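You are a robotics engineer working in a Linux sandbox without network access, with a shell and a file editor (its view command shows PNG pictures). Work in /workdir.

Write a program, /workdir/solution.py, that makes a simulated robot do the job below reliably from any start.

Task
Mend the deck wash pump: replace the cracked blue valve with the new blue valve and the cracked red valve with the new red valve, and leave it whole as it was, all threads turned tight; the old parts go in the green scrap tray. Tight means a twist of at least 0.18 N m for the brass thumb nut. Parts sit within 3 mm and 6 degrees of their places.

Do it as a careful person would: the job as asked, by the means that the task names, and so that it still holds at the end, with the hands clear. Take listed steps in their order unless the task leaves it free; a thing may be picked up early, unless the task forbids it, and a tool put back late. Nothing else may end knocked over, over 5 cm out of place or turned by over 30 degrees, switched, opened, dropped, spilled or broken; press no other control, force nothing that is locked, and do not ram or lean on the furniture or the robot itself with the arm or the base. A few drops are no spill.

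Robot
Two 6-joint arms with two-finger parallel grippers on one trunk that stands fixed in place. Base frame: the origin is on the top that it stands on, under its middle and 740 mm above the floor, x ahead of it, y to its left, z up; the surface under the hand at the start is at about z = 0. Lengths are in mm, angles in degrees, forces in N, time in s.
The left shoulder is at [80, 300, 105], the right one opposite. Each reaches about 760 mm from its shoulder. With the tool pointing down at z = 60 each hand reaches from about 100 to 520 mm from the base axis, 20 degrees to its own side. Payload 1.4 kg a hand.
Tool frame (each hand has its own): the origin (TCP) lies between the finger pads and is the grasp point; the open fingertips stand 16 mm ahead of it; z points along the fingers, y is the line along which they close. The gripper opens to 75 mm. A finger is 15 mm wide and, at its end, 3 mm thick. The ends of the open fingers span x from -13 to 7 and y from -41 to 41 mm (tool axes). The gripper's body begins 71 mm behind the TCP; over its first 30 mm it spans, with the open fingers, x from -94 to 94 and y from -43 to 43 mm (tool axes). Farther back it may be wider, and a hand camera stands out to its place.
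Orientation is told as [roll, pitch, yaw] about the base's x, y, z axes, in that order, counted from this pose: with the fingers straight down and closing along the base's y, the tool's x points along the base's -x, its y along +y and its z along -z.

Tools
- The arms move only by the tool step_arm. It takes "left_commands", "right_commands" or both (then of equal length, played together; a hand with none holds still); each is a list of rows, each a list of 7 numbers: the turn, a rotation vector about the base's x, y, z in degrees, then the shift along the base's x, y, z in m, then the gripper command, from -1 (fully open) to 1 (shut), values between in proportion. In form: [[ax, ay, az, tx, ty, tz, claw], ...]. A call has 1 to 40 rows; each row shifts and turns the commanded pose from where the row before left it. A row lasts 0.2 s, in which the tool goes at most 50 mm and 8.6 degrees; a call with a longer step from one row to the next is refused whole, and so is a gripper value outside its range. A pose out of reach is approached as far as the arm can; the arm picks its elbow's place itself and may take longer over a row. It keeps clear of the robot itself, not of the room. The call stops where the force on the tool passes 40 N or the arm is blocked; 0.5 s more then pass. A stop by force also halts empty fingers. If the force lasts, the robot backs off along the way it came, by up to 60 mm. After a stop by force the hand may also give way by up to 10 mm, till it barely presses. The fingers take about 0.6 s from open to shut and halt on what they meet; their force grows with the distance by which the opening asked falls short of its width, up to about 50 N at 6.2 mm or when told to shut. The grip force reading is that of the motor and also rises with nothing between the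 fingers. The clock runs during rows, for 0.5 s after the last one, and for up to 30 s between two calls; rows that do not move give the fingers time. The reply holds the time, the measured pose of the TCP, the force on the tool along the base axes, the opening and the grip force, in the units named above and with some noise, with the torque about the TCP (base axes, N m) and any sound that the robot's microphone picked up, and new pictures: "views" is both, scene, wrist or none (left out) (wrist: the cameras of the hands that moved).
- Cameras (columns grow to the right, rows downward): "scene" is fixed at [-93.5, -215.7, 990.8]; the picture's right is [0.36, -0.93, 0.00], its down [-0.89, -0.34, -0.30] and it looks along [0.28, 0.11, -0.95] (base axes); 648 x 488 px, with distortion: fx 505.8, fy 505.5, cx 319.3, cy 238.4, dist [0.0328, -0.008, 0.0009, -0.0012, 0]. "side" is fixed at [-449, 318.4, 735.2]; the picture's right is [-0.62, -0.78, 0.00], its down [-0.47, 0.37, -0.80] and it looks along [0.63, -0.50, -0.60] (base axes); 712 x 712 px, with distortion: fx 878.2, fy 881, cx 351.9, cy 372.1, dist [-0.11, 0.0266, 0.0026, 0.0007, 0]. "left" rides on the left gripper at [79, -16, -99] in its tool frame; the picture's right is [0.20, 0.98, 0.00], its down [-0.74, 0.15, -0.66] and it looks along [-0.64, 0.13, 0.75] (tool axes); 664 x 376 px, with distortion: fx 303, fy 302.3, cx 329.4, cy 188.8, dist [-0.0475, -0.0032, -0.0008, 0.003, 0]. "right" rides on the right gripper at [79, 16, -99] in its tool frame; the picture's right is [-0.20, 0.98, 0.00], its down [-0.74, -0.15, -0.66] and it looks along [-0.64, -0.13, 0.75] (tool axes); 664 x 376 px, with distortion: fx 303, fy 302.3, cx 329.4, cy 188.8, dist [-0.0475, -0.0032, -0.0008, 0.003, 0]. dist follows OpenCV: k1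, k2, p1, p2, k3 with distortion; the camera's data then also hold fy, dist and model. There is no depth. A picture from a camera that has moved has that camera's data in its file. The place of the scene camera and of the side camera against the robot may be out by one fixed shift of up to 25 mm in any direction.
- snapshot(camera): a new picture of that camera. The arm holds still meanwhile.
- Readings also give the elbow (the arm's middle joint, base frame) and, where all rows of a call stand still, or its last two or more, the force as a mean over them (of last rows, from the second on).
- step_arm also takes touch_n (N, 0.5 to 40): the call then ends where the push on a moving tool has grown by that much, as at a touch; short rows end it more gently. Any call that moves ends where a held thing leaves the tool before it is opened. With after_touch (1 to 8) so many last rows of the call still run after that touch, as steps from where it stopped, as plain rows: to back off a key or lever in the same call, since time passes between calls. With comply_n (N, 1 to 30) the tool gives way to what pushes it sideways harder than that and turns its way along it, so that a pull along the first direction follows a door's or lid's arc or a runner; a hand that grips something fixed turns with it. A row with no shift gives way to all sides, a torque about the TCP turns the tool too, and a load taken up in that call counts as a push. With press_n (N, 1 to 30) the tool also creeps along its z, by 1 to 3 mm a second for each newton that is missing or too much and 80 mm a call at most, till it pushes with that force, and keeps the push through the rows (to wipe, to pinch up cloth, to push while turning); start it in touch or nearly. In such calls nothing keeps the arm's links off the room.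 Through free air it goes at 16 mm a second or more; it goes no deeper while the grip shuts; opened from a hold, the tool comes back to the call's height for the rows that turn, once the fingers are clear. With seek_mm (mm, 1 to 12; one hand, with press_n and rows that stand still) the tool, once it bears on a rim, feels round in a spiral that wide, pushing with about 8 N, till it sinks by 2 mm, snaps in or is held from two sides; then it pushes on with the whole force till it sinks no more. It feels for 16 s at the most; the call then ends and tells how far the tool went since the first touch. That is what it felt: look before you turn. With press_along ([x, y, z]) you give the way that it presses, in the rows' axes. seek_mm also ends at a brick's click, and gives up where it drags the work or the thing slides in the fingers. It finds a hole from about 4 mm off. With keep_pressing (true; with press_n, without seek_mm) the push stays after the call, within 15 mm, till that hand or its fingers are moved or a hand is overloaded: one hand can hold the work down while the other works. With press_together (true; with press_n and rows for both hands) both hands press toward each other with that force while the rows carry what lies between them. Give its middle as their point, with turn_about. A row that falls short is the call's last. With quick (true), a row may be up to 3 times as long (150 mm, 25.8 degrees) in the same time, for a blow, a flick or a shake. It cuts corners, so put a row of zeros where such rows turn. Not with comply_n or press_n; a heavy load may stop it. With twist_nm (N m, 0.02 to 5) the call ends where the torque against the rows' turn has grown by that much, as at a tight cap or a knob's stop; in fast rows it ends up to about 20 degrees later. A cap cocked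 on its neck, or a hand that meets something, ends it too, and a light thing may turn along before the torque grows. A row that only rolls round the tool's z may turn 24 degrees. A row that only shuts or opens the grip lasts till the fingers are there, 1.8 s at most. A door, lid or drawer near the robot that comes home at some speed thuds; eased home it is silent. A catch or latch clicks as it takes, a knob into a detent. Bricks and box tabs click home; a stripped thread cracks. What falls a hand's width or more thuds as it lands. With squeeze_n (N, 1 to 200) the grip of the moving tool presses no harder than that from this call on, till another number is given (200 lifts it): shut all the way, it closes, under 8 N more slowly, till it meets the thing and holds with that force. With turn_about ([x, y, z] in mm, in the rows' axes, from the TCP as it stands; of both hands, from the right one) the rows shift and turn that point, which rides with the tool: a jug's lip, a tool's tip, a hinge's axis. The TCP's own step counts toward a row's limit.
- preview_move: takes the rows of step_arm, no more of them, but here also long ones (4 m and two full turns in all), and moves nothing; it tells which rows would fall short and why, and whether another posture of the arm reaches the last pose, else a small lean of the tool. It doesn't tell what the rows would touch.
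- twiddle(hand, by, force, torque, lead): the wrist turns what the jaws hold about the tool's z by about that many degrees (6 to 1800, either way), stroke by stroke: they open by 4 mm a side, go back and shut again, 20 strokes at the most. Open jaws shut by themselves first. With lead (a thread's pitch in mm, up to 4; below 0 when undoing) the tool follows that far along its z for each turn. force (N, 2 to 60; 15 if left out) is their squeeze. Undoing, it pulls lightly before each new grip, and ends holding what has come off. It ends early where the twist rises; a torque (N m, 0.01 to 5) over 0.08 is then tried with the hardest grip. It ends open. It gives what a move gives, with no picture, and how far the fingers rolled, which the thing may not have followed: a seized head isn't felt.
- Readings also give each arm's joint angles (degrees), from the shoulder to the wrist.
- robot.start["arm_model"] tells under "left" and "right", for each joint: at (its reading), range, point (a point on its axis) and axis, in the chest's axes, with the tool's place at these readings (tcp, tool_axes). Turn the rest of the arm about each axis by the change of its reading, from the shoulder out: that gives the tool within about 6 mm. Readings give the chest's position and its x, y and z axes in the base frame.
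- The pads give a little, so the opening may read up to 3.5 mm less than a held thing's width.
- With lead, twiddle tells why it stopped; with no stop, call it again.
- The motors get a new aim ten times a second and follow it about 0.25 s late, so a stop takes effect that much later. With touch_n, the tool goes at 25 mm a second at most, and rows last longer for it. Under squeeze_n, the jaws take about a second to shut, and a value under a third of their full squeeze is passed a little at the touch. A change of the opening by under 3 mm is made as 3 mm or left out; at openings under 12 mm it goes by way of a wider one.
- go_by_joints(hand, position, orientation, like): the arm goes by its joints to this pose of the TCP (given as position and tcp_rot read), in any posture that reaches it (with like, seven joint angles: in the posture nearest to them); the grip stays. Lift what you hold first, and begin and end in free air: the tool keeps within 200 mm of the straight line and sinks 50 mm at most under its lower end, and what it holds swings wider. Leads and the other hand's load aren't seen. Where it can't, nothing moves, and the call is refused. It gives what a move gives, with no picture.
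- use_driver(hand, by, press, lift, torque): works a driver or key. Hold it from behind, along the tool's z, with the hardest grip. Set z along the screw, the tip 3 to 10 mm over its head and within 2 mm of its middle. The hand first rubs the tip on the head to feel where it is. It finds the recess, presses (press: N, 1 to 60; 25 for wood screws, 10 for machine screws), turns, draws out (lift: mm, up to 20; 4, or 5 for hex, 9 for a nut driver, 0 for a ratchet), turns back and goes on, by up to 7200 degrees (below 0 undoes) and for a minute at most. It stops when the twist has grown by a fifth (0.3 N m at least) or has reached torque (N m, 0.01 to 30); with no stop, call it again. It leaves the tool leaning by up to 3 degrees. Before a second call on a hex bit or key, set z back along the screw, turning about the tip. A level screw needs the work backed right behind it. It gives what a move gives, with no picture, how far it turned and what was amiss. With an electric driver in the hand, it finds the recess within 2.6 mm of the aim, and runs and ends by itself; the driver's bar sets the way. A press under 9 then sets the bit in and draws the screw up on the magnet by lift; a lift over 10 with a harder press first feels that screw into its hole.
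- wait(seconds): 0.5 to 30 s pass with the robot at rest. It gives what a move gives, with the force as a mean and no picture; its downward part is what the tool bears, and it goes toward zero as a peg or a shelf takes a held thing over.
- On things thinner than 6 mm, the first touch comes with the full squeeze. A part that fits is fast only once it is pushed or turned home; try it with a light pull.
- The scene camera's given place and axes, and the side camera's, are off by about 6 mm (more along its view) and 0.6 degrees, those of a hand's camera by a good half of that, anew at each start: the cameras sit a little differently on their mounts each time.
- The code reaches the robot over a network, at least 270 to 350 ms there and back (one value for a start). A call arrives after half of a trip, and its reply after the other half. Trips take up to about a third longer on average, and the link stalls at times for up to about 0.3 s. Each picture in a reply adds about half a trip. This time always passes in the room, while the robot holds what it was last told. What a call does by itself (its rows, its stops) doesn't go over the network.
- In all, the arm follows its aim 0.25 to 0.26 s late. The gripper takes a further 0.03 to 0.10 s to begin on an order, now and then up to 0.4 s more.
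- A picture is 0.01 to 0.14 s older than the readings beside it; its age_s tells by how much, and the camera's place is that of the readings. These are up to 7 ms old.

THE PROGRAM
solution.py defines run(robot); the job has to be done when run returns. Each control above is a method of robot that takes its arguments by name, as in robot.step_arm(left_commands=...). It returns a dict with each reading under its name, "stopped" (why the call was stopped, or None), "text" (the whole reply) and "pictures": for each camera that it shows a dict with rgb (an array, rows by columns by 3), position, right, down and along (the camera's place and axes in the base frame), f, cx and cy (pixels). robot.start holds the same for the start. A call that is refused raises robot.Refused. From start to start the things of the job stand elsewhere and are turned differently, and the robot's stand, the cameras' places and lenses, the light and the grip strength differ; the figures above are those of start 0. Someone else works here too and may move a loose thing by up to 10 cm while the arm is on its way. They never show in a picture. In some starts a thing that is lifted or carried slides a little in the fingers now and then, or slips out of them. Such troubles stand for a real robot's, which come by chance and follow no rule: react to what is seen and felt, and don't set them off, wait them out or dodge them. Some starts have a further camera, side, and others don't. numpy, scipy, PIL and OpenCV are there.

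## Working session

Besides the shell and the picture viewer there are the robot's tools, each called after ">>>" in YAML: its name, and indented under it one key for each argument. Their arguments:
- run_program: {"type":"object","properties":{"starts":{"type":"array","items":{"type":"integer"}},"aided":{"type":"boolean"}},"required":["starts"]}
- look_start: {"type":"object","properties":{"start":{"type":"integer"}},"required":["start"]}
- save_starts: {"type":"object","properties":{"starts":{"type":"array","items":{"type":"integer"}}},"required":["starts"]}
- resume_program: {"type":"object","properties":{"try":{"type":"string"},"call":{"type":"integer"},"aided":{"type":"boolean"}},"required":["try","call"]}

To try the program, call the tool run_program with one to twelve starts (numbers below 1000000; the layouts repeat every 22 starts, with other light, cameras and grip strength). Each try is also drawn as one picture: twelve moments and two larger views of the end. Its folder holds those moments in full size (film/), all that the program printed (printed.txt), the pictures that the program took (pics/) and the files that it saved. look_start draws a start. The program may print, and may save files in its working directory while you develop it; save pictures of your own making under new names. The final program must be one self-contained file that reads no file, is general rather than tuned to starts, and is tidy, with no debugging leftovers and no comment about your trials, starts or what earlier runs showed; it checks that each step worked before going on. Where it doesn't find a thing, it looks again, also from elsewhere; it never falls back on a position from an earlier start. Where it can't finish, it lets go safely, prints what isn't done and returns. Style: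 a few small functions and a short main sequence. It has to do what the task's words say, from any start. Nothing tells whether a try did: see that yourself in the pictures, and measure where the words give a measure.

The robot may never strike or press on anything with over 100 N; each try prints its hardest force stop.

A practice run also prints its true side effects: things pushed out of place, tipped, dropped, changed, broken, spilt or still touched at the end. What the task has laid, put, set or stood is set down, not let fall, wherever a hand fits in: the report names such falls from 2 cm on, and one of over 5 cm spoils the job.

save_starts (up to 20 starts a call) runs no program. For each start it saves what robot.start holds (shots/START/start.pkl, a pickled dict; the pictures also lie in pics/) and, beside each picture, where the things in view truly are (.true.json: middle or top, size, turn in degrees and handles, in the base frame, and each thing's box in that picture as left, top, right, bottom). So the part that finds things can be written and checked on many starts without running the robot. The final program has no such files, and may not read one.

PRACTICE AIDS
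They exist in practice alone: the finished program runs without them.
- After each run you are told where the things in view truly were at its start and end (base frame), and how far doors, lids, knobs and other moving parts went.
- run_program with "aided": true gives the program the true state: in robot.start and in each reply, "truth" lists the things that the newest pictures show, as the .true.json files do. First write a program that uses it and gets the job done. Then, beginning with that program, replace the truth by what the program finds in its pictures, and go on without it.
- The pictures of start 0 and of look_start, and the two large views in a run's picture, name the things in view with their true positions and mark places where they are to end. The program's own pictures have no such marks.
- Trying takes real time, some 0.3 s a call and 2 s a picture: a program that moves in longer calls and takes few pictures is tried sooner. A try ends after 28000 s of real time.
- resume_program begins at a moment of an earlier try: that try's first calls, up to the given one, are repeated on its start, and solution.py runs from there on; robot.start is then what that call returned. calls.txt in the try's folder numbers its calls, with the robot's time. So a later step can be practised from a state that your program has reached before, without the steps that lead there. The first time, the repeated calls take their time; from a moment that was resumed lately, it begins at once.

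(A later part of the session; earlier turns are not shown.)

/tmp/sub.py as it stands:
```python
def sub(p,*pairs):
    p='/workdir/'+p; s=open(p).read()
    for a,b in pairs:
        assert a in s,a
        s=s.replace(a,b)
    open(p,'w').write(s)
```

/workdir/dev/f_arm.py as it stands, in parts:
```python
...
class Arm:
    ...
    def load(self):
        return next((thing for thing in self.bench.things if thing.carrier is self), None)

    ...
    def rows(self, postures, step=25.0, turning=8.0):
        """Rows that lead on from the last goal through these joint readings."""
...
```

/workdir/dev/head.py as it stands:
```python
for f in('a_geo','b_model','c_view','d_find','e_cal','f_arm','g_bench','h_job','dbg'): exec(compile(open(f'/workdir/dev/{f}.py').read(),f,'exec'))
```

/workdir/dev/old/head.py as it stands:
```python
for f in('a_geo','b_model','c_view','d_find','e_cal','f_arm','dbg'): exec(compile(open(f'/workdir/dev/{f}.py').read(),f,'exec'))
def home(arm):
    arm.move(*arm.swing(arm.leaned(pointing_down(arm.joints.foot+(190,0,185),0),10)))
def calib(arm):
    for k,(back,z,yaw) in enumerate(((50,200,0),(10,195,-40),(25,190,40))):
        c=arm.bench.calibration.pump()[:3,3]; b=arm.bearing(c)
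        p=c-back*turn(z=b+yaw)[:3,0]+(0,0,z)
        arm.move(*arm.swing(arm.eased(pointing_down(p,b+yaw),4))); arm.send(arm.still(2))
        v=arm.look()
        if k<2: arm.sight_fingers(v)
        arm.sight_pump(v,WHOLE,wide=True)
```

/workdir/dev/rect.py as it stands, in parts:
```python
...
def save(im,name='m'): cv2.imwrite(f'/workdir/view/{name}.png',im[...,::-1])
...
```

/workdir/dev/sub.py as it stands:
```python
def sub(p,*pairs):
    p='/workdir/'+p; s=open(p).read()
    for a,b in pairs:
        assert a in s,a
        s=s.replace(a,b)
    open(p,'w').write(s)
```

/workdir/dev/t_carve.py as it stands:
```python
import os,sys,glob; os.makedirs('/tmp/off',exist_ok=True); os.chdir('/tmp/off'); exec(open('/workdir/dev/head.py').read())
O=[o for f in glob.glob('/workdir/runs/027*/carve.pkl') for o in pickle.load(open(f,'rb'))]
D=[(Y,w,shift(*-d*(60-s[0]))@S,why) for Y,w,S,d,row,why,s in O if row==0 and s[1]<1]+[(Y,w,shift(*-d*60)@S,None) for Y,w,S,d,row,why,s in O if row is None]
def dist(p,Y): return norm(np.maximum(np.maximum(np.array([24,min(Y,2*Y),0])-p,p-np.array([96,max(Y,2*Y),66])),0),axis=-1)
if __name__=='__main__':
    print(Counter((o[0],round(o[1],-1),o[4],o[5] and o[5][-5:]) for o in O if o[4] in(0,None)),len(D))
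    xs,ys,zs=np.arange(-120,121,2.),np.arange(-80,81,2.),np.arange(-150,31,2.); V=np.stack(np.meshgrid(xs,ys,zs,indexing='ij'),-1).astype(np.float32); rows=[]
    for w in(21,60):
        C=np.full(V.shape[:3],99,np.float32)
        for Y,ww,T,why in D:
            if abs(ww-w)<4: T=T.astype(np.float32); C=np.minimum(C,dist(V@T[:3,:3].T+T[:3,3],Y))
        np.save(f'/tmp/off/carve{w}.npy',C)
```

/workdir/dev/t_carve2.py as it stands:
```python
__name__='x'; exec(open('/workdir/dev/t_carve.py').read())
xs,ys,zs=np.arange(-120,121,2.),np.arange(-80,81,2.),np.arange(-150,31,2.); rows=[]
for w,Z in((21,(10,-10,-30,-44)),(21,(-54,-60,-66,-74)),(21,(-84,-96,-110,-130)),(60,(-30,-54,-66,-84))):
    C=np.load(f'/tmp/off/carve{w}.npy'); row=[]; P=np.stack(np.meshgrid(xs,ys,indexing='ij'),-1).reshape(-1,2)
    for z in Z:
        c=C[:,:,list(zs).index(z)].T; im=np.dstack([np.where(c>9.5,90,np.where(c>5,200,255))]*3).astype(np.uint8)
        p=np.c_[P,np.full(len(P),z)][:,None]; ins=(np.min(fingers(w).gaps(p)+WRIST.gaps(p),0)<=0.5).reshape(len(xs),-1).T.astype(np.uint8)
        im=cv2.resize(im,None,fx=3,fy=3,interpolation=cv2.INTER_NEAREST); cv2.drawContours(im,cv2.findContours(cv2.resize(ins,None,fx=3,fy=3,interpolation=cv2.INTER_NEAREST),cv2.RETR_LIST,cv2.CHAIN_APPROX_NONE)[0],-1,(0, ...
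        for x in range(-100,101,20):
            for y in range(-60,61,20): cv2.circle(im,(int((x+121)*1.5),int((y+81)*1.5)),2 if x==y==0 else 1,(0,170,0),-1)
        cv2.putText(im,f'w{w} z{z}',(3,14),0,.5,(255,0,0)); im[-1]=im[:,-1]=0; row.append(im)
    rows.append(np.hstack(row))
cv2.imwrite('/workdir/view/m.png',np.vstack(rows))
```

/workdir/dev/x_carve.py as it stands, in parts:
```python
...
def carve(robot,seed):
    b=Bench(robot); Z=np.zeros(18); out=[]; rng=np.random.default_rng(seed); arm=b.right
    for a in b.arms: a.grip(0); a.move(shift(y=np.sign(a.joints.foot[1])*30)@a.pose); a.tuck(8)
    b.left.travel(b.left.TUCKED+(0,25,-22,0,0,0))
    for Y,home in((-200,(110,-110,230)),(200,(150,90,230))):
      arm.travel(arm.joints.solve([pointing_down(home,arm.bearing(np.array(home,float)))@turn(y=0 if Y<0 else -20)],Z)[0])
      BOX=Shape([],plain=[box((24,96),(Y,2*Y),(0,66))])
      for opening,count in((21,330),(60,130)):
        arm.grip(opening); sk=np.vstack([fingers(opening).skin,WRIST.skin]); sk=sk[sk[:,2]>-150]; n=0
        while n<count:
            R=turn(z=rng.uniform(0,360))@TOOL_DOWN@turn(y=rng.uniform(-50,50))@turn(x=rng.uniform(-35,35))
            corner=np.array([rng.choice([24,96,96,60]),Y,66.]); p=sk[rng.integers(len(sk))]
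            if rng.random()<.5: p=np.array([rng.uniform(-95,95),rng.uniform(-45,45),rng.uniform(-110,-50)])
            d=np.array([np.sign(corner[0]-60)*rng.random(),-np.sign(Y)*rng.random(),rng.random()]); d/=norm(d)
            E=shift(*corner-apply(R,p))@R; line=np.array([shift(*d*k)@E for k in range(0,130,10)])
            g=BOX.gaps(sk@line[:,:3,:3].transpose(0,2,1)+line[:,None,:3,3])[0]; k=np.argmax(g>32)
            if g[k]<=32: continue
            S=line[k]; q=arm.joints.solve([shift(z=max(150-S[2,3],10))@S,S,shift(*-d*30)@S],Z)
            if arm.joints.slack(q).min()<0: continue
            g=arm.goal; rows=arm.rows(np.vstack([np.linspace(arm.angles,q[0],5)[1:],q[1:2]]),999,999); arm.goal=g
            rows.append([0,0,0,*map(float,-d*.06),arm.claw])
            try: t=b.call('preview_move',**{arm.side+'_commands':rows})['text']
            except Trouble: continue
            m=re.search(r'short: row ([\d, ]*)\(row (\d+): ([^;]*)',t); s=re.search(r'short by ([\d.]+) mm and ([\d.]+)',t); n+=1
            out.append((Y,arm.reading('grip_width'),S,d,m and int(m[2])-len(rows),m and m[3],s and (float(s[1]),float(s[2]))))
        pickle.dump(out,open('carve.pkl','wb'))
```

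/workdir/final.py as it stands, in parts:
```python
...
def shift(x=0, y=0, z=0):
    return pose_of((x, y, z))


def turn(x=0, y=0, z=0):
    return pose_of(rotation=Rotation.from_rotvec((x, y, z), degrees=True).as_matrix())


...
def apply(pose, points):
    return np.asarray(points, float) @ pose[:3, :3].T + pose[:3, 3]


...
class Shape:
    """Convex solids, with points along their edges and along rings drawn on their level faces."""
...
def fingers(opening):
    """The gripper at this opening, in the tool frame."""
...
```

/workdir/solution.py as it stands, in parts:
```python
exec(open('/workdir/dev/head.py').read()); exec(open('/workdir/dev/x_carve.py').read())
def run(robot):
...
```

View /workdir/view/m.png

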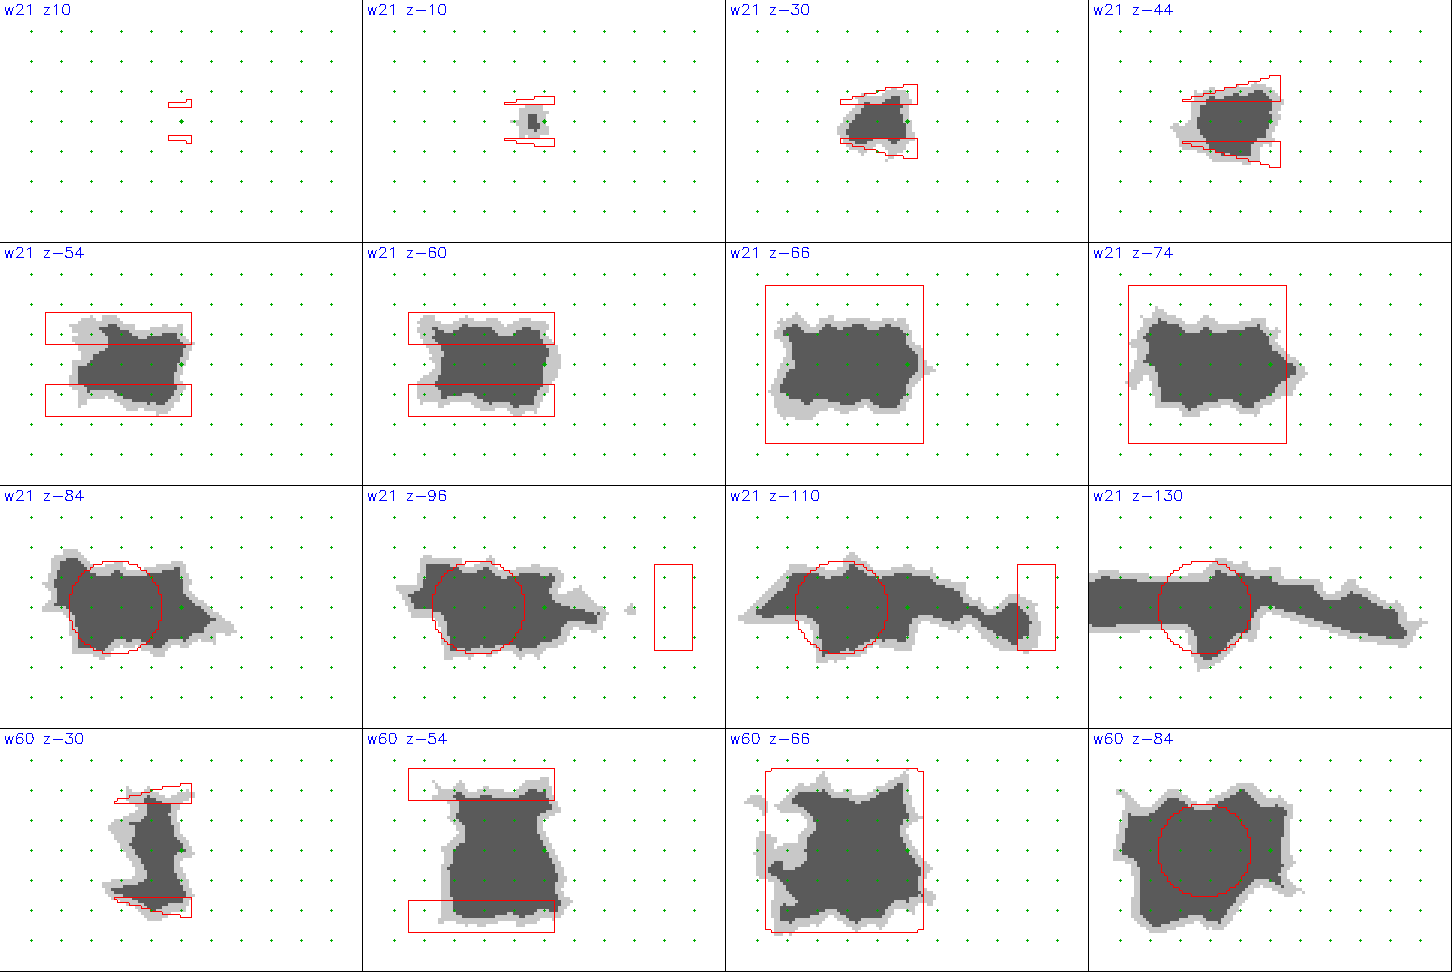

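```bash
cd /workdir && cat > dev/t_carve3.py <<'EOF'
__name__='x'; exec(open('/workdir/dev/t_carve.py').read())
def dense(shape):
    P=[]
    for h in map(ConvexHull,shape.corners):
        for a,b,c in h.points[h.simplices]:
            n=int(max(norm(b-a),norm(c-a),norm(c-b))/3)+1; P+=[a+((b-a)*i+(c-a)*j)/n for i in range(n+1) for j in range(n+1-i)]
    P=np.array(P); return P[np.unique(P//1.5,axis=0,return_index=True)[1]]
SK={w:np.vstack([dense(fingers(w)),dense(WRIST)]) for w in(21,60)}; R=[]
for Y,w,T,why in D:
    sk=SK[21 if w<40 else 60]; p=apply(T,sk); d=dist(p,Y); k=d.argmin(); R.append([Y,w,d[k],*sk[k],*p[k],why is not None and 'body' in why])
R=np.array(R); np.save('/tmp/off/R.npy',R); B=R[(R[:,-1]>0)&(R[:,2]<30)]
for name,m in(('tip',B[:,5]>8),('low',(B[:,5]<=8)&(B[:,5]>-15)),('finger',(B[:,5]<=-15)&(B[:,5]>-47)),('root',(B[:,5]<=-47)&(B[:,5]>-62)),('body',(B[:,5]<=-62)&(B[:,5]>-81)),('cam',(B[:,3]>60)),('wrist',(B[:,3]<60)&(B[:,5]<=-81))):
    for Y in(-200,200):
        d=B[m&(B[:,0]==Y),2]; print(name,Y,len(d),np.percentile(d,[2,10,30,50,70,90,98]).round(1) if len(d) else '')
print(B[B[:,5]>8][:24][:,[0,2,6,7,8]].round().astype(int).tolist())
EOF
python dev/t_carve3.py
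```

```text
tip -200 44 [ 0.   0.9  5.5  9.9 17.5 24.6 28.1]
tip 200 183 [ 0.   0.   0.   2.8  7.1 13.2 18.3]
low -200 74 [ 0.   0.2  5.9 10.2 14.9 21.1 28.4]
low 200 101 [ 0.   0.   1.6  4.7  9.4 13.7 16.5]
finger -200 89 [ 0.   0.   2.6  6.7 11.5 23.  26.6]
finger 200 72 [ 0.   0.   4.   8.2 11.1 14.9 18.6]
root -200 94 [ 0.   0.   0.   2.3  7.  18.  25.4]
root 200 132 [ 0.   0.   0.   3.5  6.9 11.4 17.1]
body -200 239 [ 0.   0.   0.   0.   4.7 17.  27.9]
body 200 116 [ 0.   0.   0.   0.   1.9  8.4 12.2]
cam -200 92 [ 0.   0.   5.9 13.  20.8 26.1 29.3]
cam 200 11 [ 0.   0.   0.   3.7  9.2 19.2 27.7]
wrist -200 3 [0.1 0.4 1.3 2.2 5.1 8.  9.2]
wrist 200 0 
[[-200, 0, 78, -200, 65], [-200, 8, 82, -192, 66], [-200, 5, 53, -209, 71], [-200, 10, 27, -193, 72], [-200, 16, 28, -190, 78], [-200, 20, 86, -184, 79], [-200, 2, 95, -198, 30], [-200, 8, 58, -192, 66], [-200, 21, 36, -179, 33], [-200, 3, 94, -197, 61], [-200, 0, 24, -201, 59], [-200, 25, 53, -178, 77], [-200, 14, 71, -190, 75], [-200, 1, 23, -212, 66], [-200, 6, 100, -197, 69], [200, 3, 84, 197, 68], [200, 0, 36, 208, 66], [200, 4, 89, 196, 59], [200, 9, 86, 191, 52], [200, 3, 23, 197, 27], [200, 7, 88, 193, 11], [200, 9, 61, 191, 9], [200, 0, 25, 223, 65], [200, 14, 38, 186, 55]]
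```

```bash
cd /workdir && cat > dev/t_carve4.py <<'EOF'
__name__='x'; exec(open('/workdir/dev/t_carve3.py').read().split('SK=')[0])
F={w:dense(Shape([],plain=fingers(w).corners[:6])) for w in(21,60)}; SK={w:np.vstack([dense(fingers(w)),dense(WRIST)]) for w in(21,60)}
def sd(p,Y):
    q=np.maximum(np.array([24,min(Y,2*Y),-50])-p,p-np.array([96,max(Y,2*Y),66])); return norm(np.maximum(q,0),axis=-1)+np.minimum(q.max(-1),0)
OFF={}
for f in sorted(glob.glob('/workdir/runs/027*/carve.pkl')):
  for Y in(-200,200):
    S=[(21 if w<40 else 60,shift(*-d*(60-s[0]))@S) for y,w,S,d,row,why,s in pickle.load(open(f,'rb')) if y==Y and row==0 and s[1]<1 and 'body' in why]
    S=[(w,T) for w,T in S if SK[w][sd(apply(T,SK[w]),Y).argmin(),2]>-44]
    res=lambda x:np.array([sd(apply(shift(*x[:3])@T@turn(*x[3:6]),F[w]),Y).min()-x[6] for w,T in S])
    r=least_squares(lambda x:np.r_[res(x),x[3:6]*.5],np.r_[0,0,0,0,0,0,8.],loss='cauchy',f_scale=1.5,diff_step=None,x_scale=1)
    print(f[18:-10],Y,len(S),r.x.round(1),np.percentile(res(r.x),[2,10,25,50,75,90,98]).round(1))
EOF
python dev/t_carve4.py; python - <<'EOF'
import pickle,collections
O=pickle.load(open('/workdir/runs/027_start1/carve.pkl','rb')); print(sorted(collections.Counter(round(o[6][0]) for o in O if o[4]==0).items()))
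EOF
```

```text
start1 -200 78 [ 6.5 14.7 -7.5  0.1  3.3 -0.  15. ] [-13.7  -4.1  -0.6   2.6  14.1  26.3  41.3]
start1 200 111 [ -6.7  13.9   2.2  -2.5   6.8 -12.2  -3.7] [-8.9 -4.1 -2.1 -0.   3.1  6.   9.5]
start4 -200 89 [  0.7 -14.4 -16.8  -0.7  -3.7  -5.7  -5.7] [-8.1 -4.1 -1.3  1.5 11.6 24.1 39.2]
start4 200 118 [-1.2 10.8  4.   2.1 -1.6  5.1 -0.8] [-6.7 -2.9 -1.1 -0.   1.6  5.2 15.4]
start78 -200 76 [  0.2 -12.2 -14.1   0.8   4.9   2.9  -2.2] [-10.8  -6.1  -2.6   1.3   9.5  23.1  36.8]
start78 200 134 [-5.4 17.9 -0.2  0.2  3.4  1.3 -5.3] [-6.1 -3.3 -1.  -0.   1.7  4.   6.9]
[(4, 20), (5, 18), (6, 18), (7, 15), (8, 26), (9, 19), (10, 20), (11, 19), (12, 19), (13, 15), (14, 22), (15, 17), (16, 7), (17, 9), (18, 19), (19, 11), (20, 6), (21, 20), (22, 13), (23, 9), (24, 19), (25, 8), (26, 10), (27, 6), (28, 12), (29, 8), (30, 11), (31, 6), (32, 6), (33, 3), (34, 10), (35, 6), (36, 4), (37, 1), (38, 6), (39, 3), (40, 4), (41, 3), (42, 3), (43, 4), (44, 3), (45, 1), (46, 2), (47, 2), (48, 2), (49, 2), (51, 4), (52, 1), (53, 4), (55, 1), (56, 1), (58, 4), (59, 3), (60, 2), (62, 1)]
```

```bash
cd /workdir && python - <<'EOF'
import sys; sys.path.insert(0,'dev')
from sub import sub
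sub('dev/x_carve.py',("rows.append([0,0,0,*map(float,-d*.06),arm.claw])","rows+=[[0,0,0,*map(float,-d*.002),arm.claw]]*35"),("((21,330),(60,130))","((21,420),(60,130))"),
("m and int(m[2])-len(rows)","m and int(m[2])-5"),("g>32","g>26"),("g[k]<=32","g[k]<=26"))
EOF
```

```text
(no output)
```

>>> run_program:
  starts: [1,4]
  aided: true

```text
start 1: the program ran to its end; ended at 387 s after 1114 calls; force stops 0; side effects: none; picture: runs/028_start1/film.png
truly, at the start (base frame, mm): deck wash pump middle [164.0, -21.0, 65.0], turned -89.0 degrees; new blue valve middle [55.0, -108.0, 13.0], turned -88.0 degrees; new red valve middle [166.0, -163.0, 13.0], turned -82.0 degrees; black pump head middle [166.0, -21.0, 120.0], turned -89.0 degrees; brass thumb nut middle [165.0, 37.0, 130.0], turned -89.0 degrees; brass thumb nut middle [168.0, -79.0, 130.0], turned -89.0 degrees; green scrap tray top [203.0, -257.0, 4.0], turned 86.0 degrees; green scrap tray middle [203.0, -257.0, 13.0], turned -94.0 degrees; brown plug middle [342.0, -523.0, 7.0], turned 0.0 degrees; purple plug middle [256.0, -523.0, 7.0], turned 0.0 degrees; orange plug middle [299.0, -547.0, 7.0], turned 0.0 degrees; pump leaflet middle [497.0, -9.0, 133.0], turned -94.0 degrees; grey plug middle [213.0, -547.0, 7.0], turned 0.0 degrees
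truly, at the end (base frame, mm): deck wash pump middle [164.0, -21.0, 65.0], turned -89.0 degrees; new blue valve middle [55.0, -108.0, 13.0], turned -88.0 degrees; new red valve middle [166.0, -163.0, 13.0], turned -82.0 degrees; black pump head middle [166.0, -21.0, 120.0], turned -89.0 degrees; brass thumb nut middle [165.0, 37.0, 130.0], turned -89.0 degrees; brass thumb nut middle [168.0, -79.0, 130.0], turned -89.0 degrees; green scrap tray top [203.0, -257.0, 4.0], turned 86.0 degrees; green scrap tray middle [203.0, -257.0, 13.0], turned -94.0 degrees; purple plug middle [256.0, -523.0, 7.0], turned 0.0 degrees; grey plug middle [213.0, -547.0, 7.0], turned 0.0 degrees; brown plug middle [342.0, -523.0, 7.0], turned 0.0 degrees; orange plug middle [299.0, -547.0, 7.0], turned 0.0 degrees; pump leaflet middle [497.0, -9.0, 133.0], turned -94.0 degrees

start 4: the program ran to its end; ended at 379 s after 1114 calls; force stops 0; side effects: none; picture: runs/028_start4/film.png
truly, at the start (base frame, mm): deck wash pump middle [168.0, -39.0, 65.0], turned -84.0 degrees; new blue valve middle [176.0, -230.0, 13.0], turned -76.0 degrees; new red valve middle [127.0, -169.0, 13.0], turned -83.0 degrees; black pump head middle [170.0, -39.0, 120.0], turned -84.0 degrees; brass thumb nut middle [165.0, 19.0, 130.0], turned -84.0 degrees; brass thumb nut middle [176.0, -96.0, 130.0], turned -84.0 degrees; green scrap tray top [296.0, -231.0, 4.0], turned 86.0 degrees; green scrap tray middle [296.0, -231.0, 13.0], turned -94.0 degrees; brown plug middle [342.0, -523.0, 7.0], turned 0.0 degrees; purple plug middle [256.0, -523.0, 7.0], turned 0.0 degrees; orange plug middle [299.0, -547.0, 7.0], turned 0.0 degrees; pump leaflet middle [501.0, -89.0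, 133.0], turned -99.0 degrees; grey plug middle [213.0, -547.0, 7.0], turned 0.0 degrees
truly, at the end (base frame, mm): deck wash pump middle [168.0, -39.0, 65.0], turned -84.0 degrees; new blue valve middle [176.0, -230.0, 13.0], turned -76.0 degrees; new red valve middle [127.0, -169.0, 13.0], turned -83.0 degrees; black pump head middle [170.0, -39.0, 120.0], turned -84.0 degrees; brass thumb nut middle [165.0, 19.0, 130.0], turned -84.0 degrees; brass thumb nut middle [176.0, -96.0, 130.0], turned -84.0 degrees; green scrap tray top [296.0, -231.0, 4.0], turned 86.0 degrees; green scrap tray middle [296.0, -231.0, 13.0], turned -94.0 degrees; purple plug middle [256.0, -523.0, 7.0], turned 0.0 degrees; grey plug middle [213.0, -547.0, 7.0], turned 0.0 degrees; brown plug middle [342.0, -523.0, 7.0], turned 0.0 degrees; orange plug middle [299.0, -547.0, 7.0], turned 0.0 degrees; pump leaflet middle [501.0, -89.0, 133.0], turned -99.0 degrees
```

```bash
cd /workdir && sed -i 's/027\*/028*/; s/shift(\*-d\*(60-s\[0\]))@S) for y,w,S,d,row,why,s in pickle.load(open(f,.rb.)) if y==Y and row==0 and s\[1\]<1 and/shift(*-d*2*row)@S) for y,w,S,d,row,why,s in pickle.load(open(f,"rb")) if y==Y and (row or 0)>1 and/' dev/t_carve4.py && python dev/t_carve4.py; python - <<'EOF'
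import pickle,collections
O=pickle.load(open('/workdir/runs/028_start1/carve.pkl','rb')); print(collections.Counter(o[6] and round(o[6][0]) for o in O if (o[4] or 0)>1))
EOF
```

```text
start1 -200 106 [ -8.2   0.8 -25.6   1.2  -0.7   3.4  -6.8] [-6.9 -4.  -1.5  0.6  6.5 21.  28.9]
start1 200 190 [-2.3 12.1  4.7  0.3  2.7 -0.5 -2.9] [-8.  -4.1 -1.9  0.1  2.   4.2  7.7]
start4 -200 113 [  1.2 -11.6 -10.3  -3.3   1.   -5.   -5.6] [-7.4 -4.2 -1.6  0.9  8.7 18.2 24.8]
start4 200 206 [-2.   9.   7.3  0.5  0.2  0.9 -1.5] [-6.2 -3.1 -1.1  0.   2.1  4.2  8.2]
Counter({4: 373, 5: 212, 3: 199, 6: 11})
```

```bash
cd /workdir && cat > dev/t_carve5.py <<'EOF'
__name__='x'; exec(open('/workdir/dev/t_carve3.py').read().split('SK=')[0])
F={w:dense(Shape([],plain=fingers(w).corners[:6])) for w in(21,60)}; rows=[]
for Y in(200,-200):
    P=np.vstack([apply(shift(*-d*2*(35 if row is None else row-1))@S,F[21 if w<40 else 60]) for f in glob.glob('/workdir/runs/028*/carve.pkl') for y,w,S,d,row,why,s in pickle.load(open(f,'rb')) if y==Y and (row is None or row>1)])
    P[:,1]=abs(P[:,1]); row=[]
    for ax,lo,hi,(a,b),off in((0,50,70,(1,2),(170,-10)),(0,25,35,(1,2),(170,-10)),(2,0,20,(0,1),(0,170)),(2,45,55,(0,1),(0,170)),(1,215,240,(0,2),(0,-10))):
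        im=np.full((330,330,3),255,np.uint8); p=P[(P[:,ax]>lo)&(P[:,ax]<hi)]; u=((p[:,[a,b]]-off)*2.8).astype(int); u=u[((u>=0)&(u<330)).all(1)]; im[u[:,1],u[:,0]]=0
        c=((np.array([(24,200,0),(96,400,66)])[:,[a,b]]-off)*2.8).astype(int); cv2.rectangle(im,tuple(map(int,c[0])),tuple(map(int,c[1])),(0,0,255)); im=im[::-1].copy(); cv2.putText(im,f'{"xyz"[ax]} {lo}..{hi}',(3,14),0,.5,(255,0,0)); im[-1]=im[:,-1]=99; row.append(im[:,:300])
    rows.append(np.hstack(row))
cv2.imwrite('/workdir/view/m.png',np.vstack(rows))
EOF
python dev/t_carve5.py
```

```text
(no output)
```

View /workdir/view/m.png

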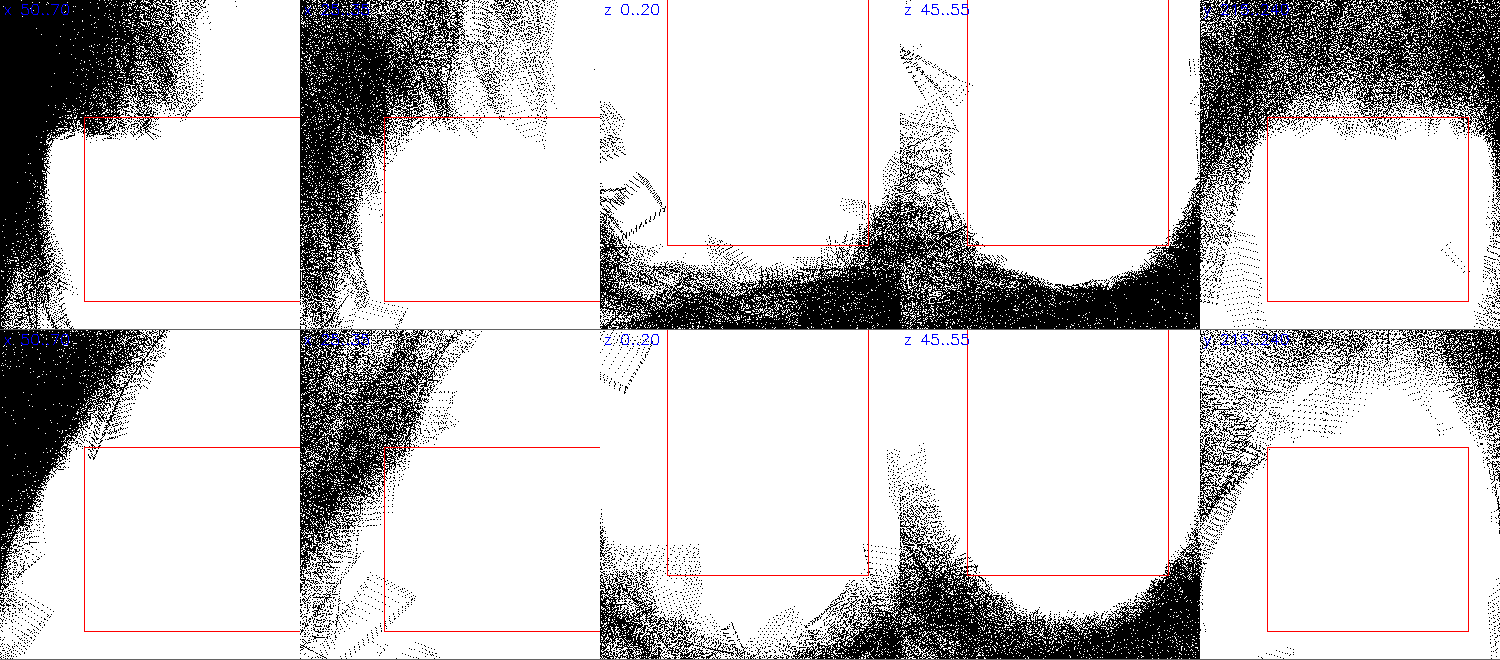

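```bash
cd /workdir && cat > dev/t_carve6.py <<'EOF'
__name__='x'; exec(open('/workdir/dev/t_carve3.py').read().split('SK=')[0])
F={w:dense(Shape([],plain=fingers(w).corners[:6])) for w in(21,60)}; SK={w:np.vstack([dense(fingers(w)),dense(WRIST)]) for w in(21,60)}
def sd(p,Y,x):
    a=np.hypot(p[...,0]-x[0],np.maximum(x[1]-np.sign(Y)*p[...,1],0))-x[2]; b=p[...,2]-x[3]; return np.hypot(np.maximum(a,0),np.maximum(b,0))+np.minimum(np.maximum(a,b),0)
X0=np.r_[60,235,52,60.]; ALL=[]
for f in sorted(glob.glob('/workdir/runs/028*/carve.pkl')):
  for Y in(-200,200):
    A=[(21 if w<40 else 60,shift(*-d*(70 if row is None else 2*row-s[0]))@S,why) for y,w,S,d,row,why,s in pickle.load(open(f,'rb')) if y==Y and (row is None or row>2)]
    S=[(w,T) for w,T,why in A if why and 'body' in why and SK[w][sd(apply(T,SK[w]),Y,X0).argmin(),2]>-44]
    res=lambda x:np.array([sd(apply(T,F[w]),Y,x).min() for w,T in S])
    r=least_squares(res,X0,loss='cauchy',f_scale=1); print(f[18:-10],Y,len(S),r.x.round(1),np.percentile(res(r.x),[2,10,25,50,75,90,98]).round(1)); ALL+=[(Y,w,T,r.x,why) for w,T,why in A]
xs,ys,zs=np.arange(-120,121,2.),np.arange(-80,81,2.),np.arange(-150,31,2.); Z=[10,-10,-30,-44,-54,-60,-66,-74,-84,-96,-110,-130]; V=np.stack(np.meshgrid(xs,ys,Z,indexing='ij'),-1)
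for w in(21,60):
    n=sum(sd(apply(T,V),Y,x)<0 for Y,ww,T,x,why in ALL if ww==w); C=np.zeros((len(xs),len(ys),len(zs))); C[:,:,[list(zs).index(z) for z in Z]]=np.where(n==0,10,np.where(n<3,6,0)); np.save(f'/tmp/off/carve{w}.npy',C)
pickle.dump(ALL,open('/tmp/off/all.pkl','wb'))
EOF
python dev/t_carve6.py && python dev/t_carve2.py
```

```text
start1 -200 120 [ 60.6 231.1  46.1  62.4] [-2.7 -1.9 -0.8  1.1 12.2 24.5 30.5]
start1 200 218 [ 62.3 225.2  42.8  60.8] [-8.6 -2.1 -1.2 -0.1  1.7  3.1  6.8]
start4 -200 126 [ 61.1 231.9  47.1  60.3] [-1.8 -1.2 -0.5  1.8 14.9 25.4 35.6]
start4 200 217 [ 62.4 229.2  44.8  60.4] [-7.1 -1.9 -1.  -0.   1.   2.6  7.2]
```

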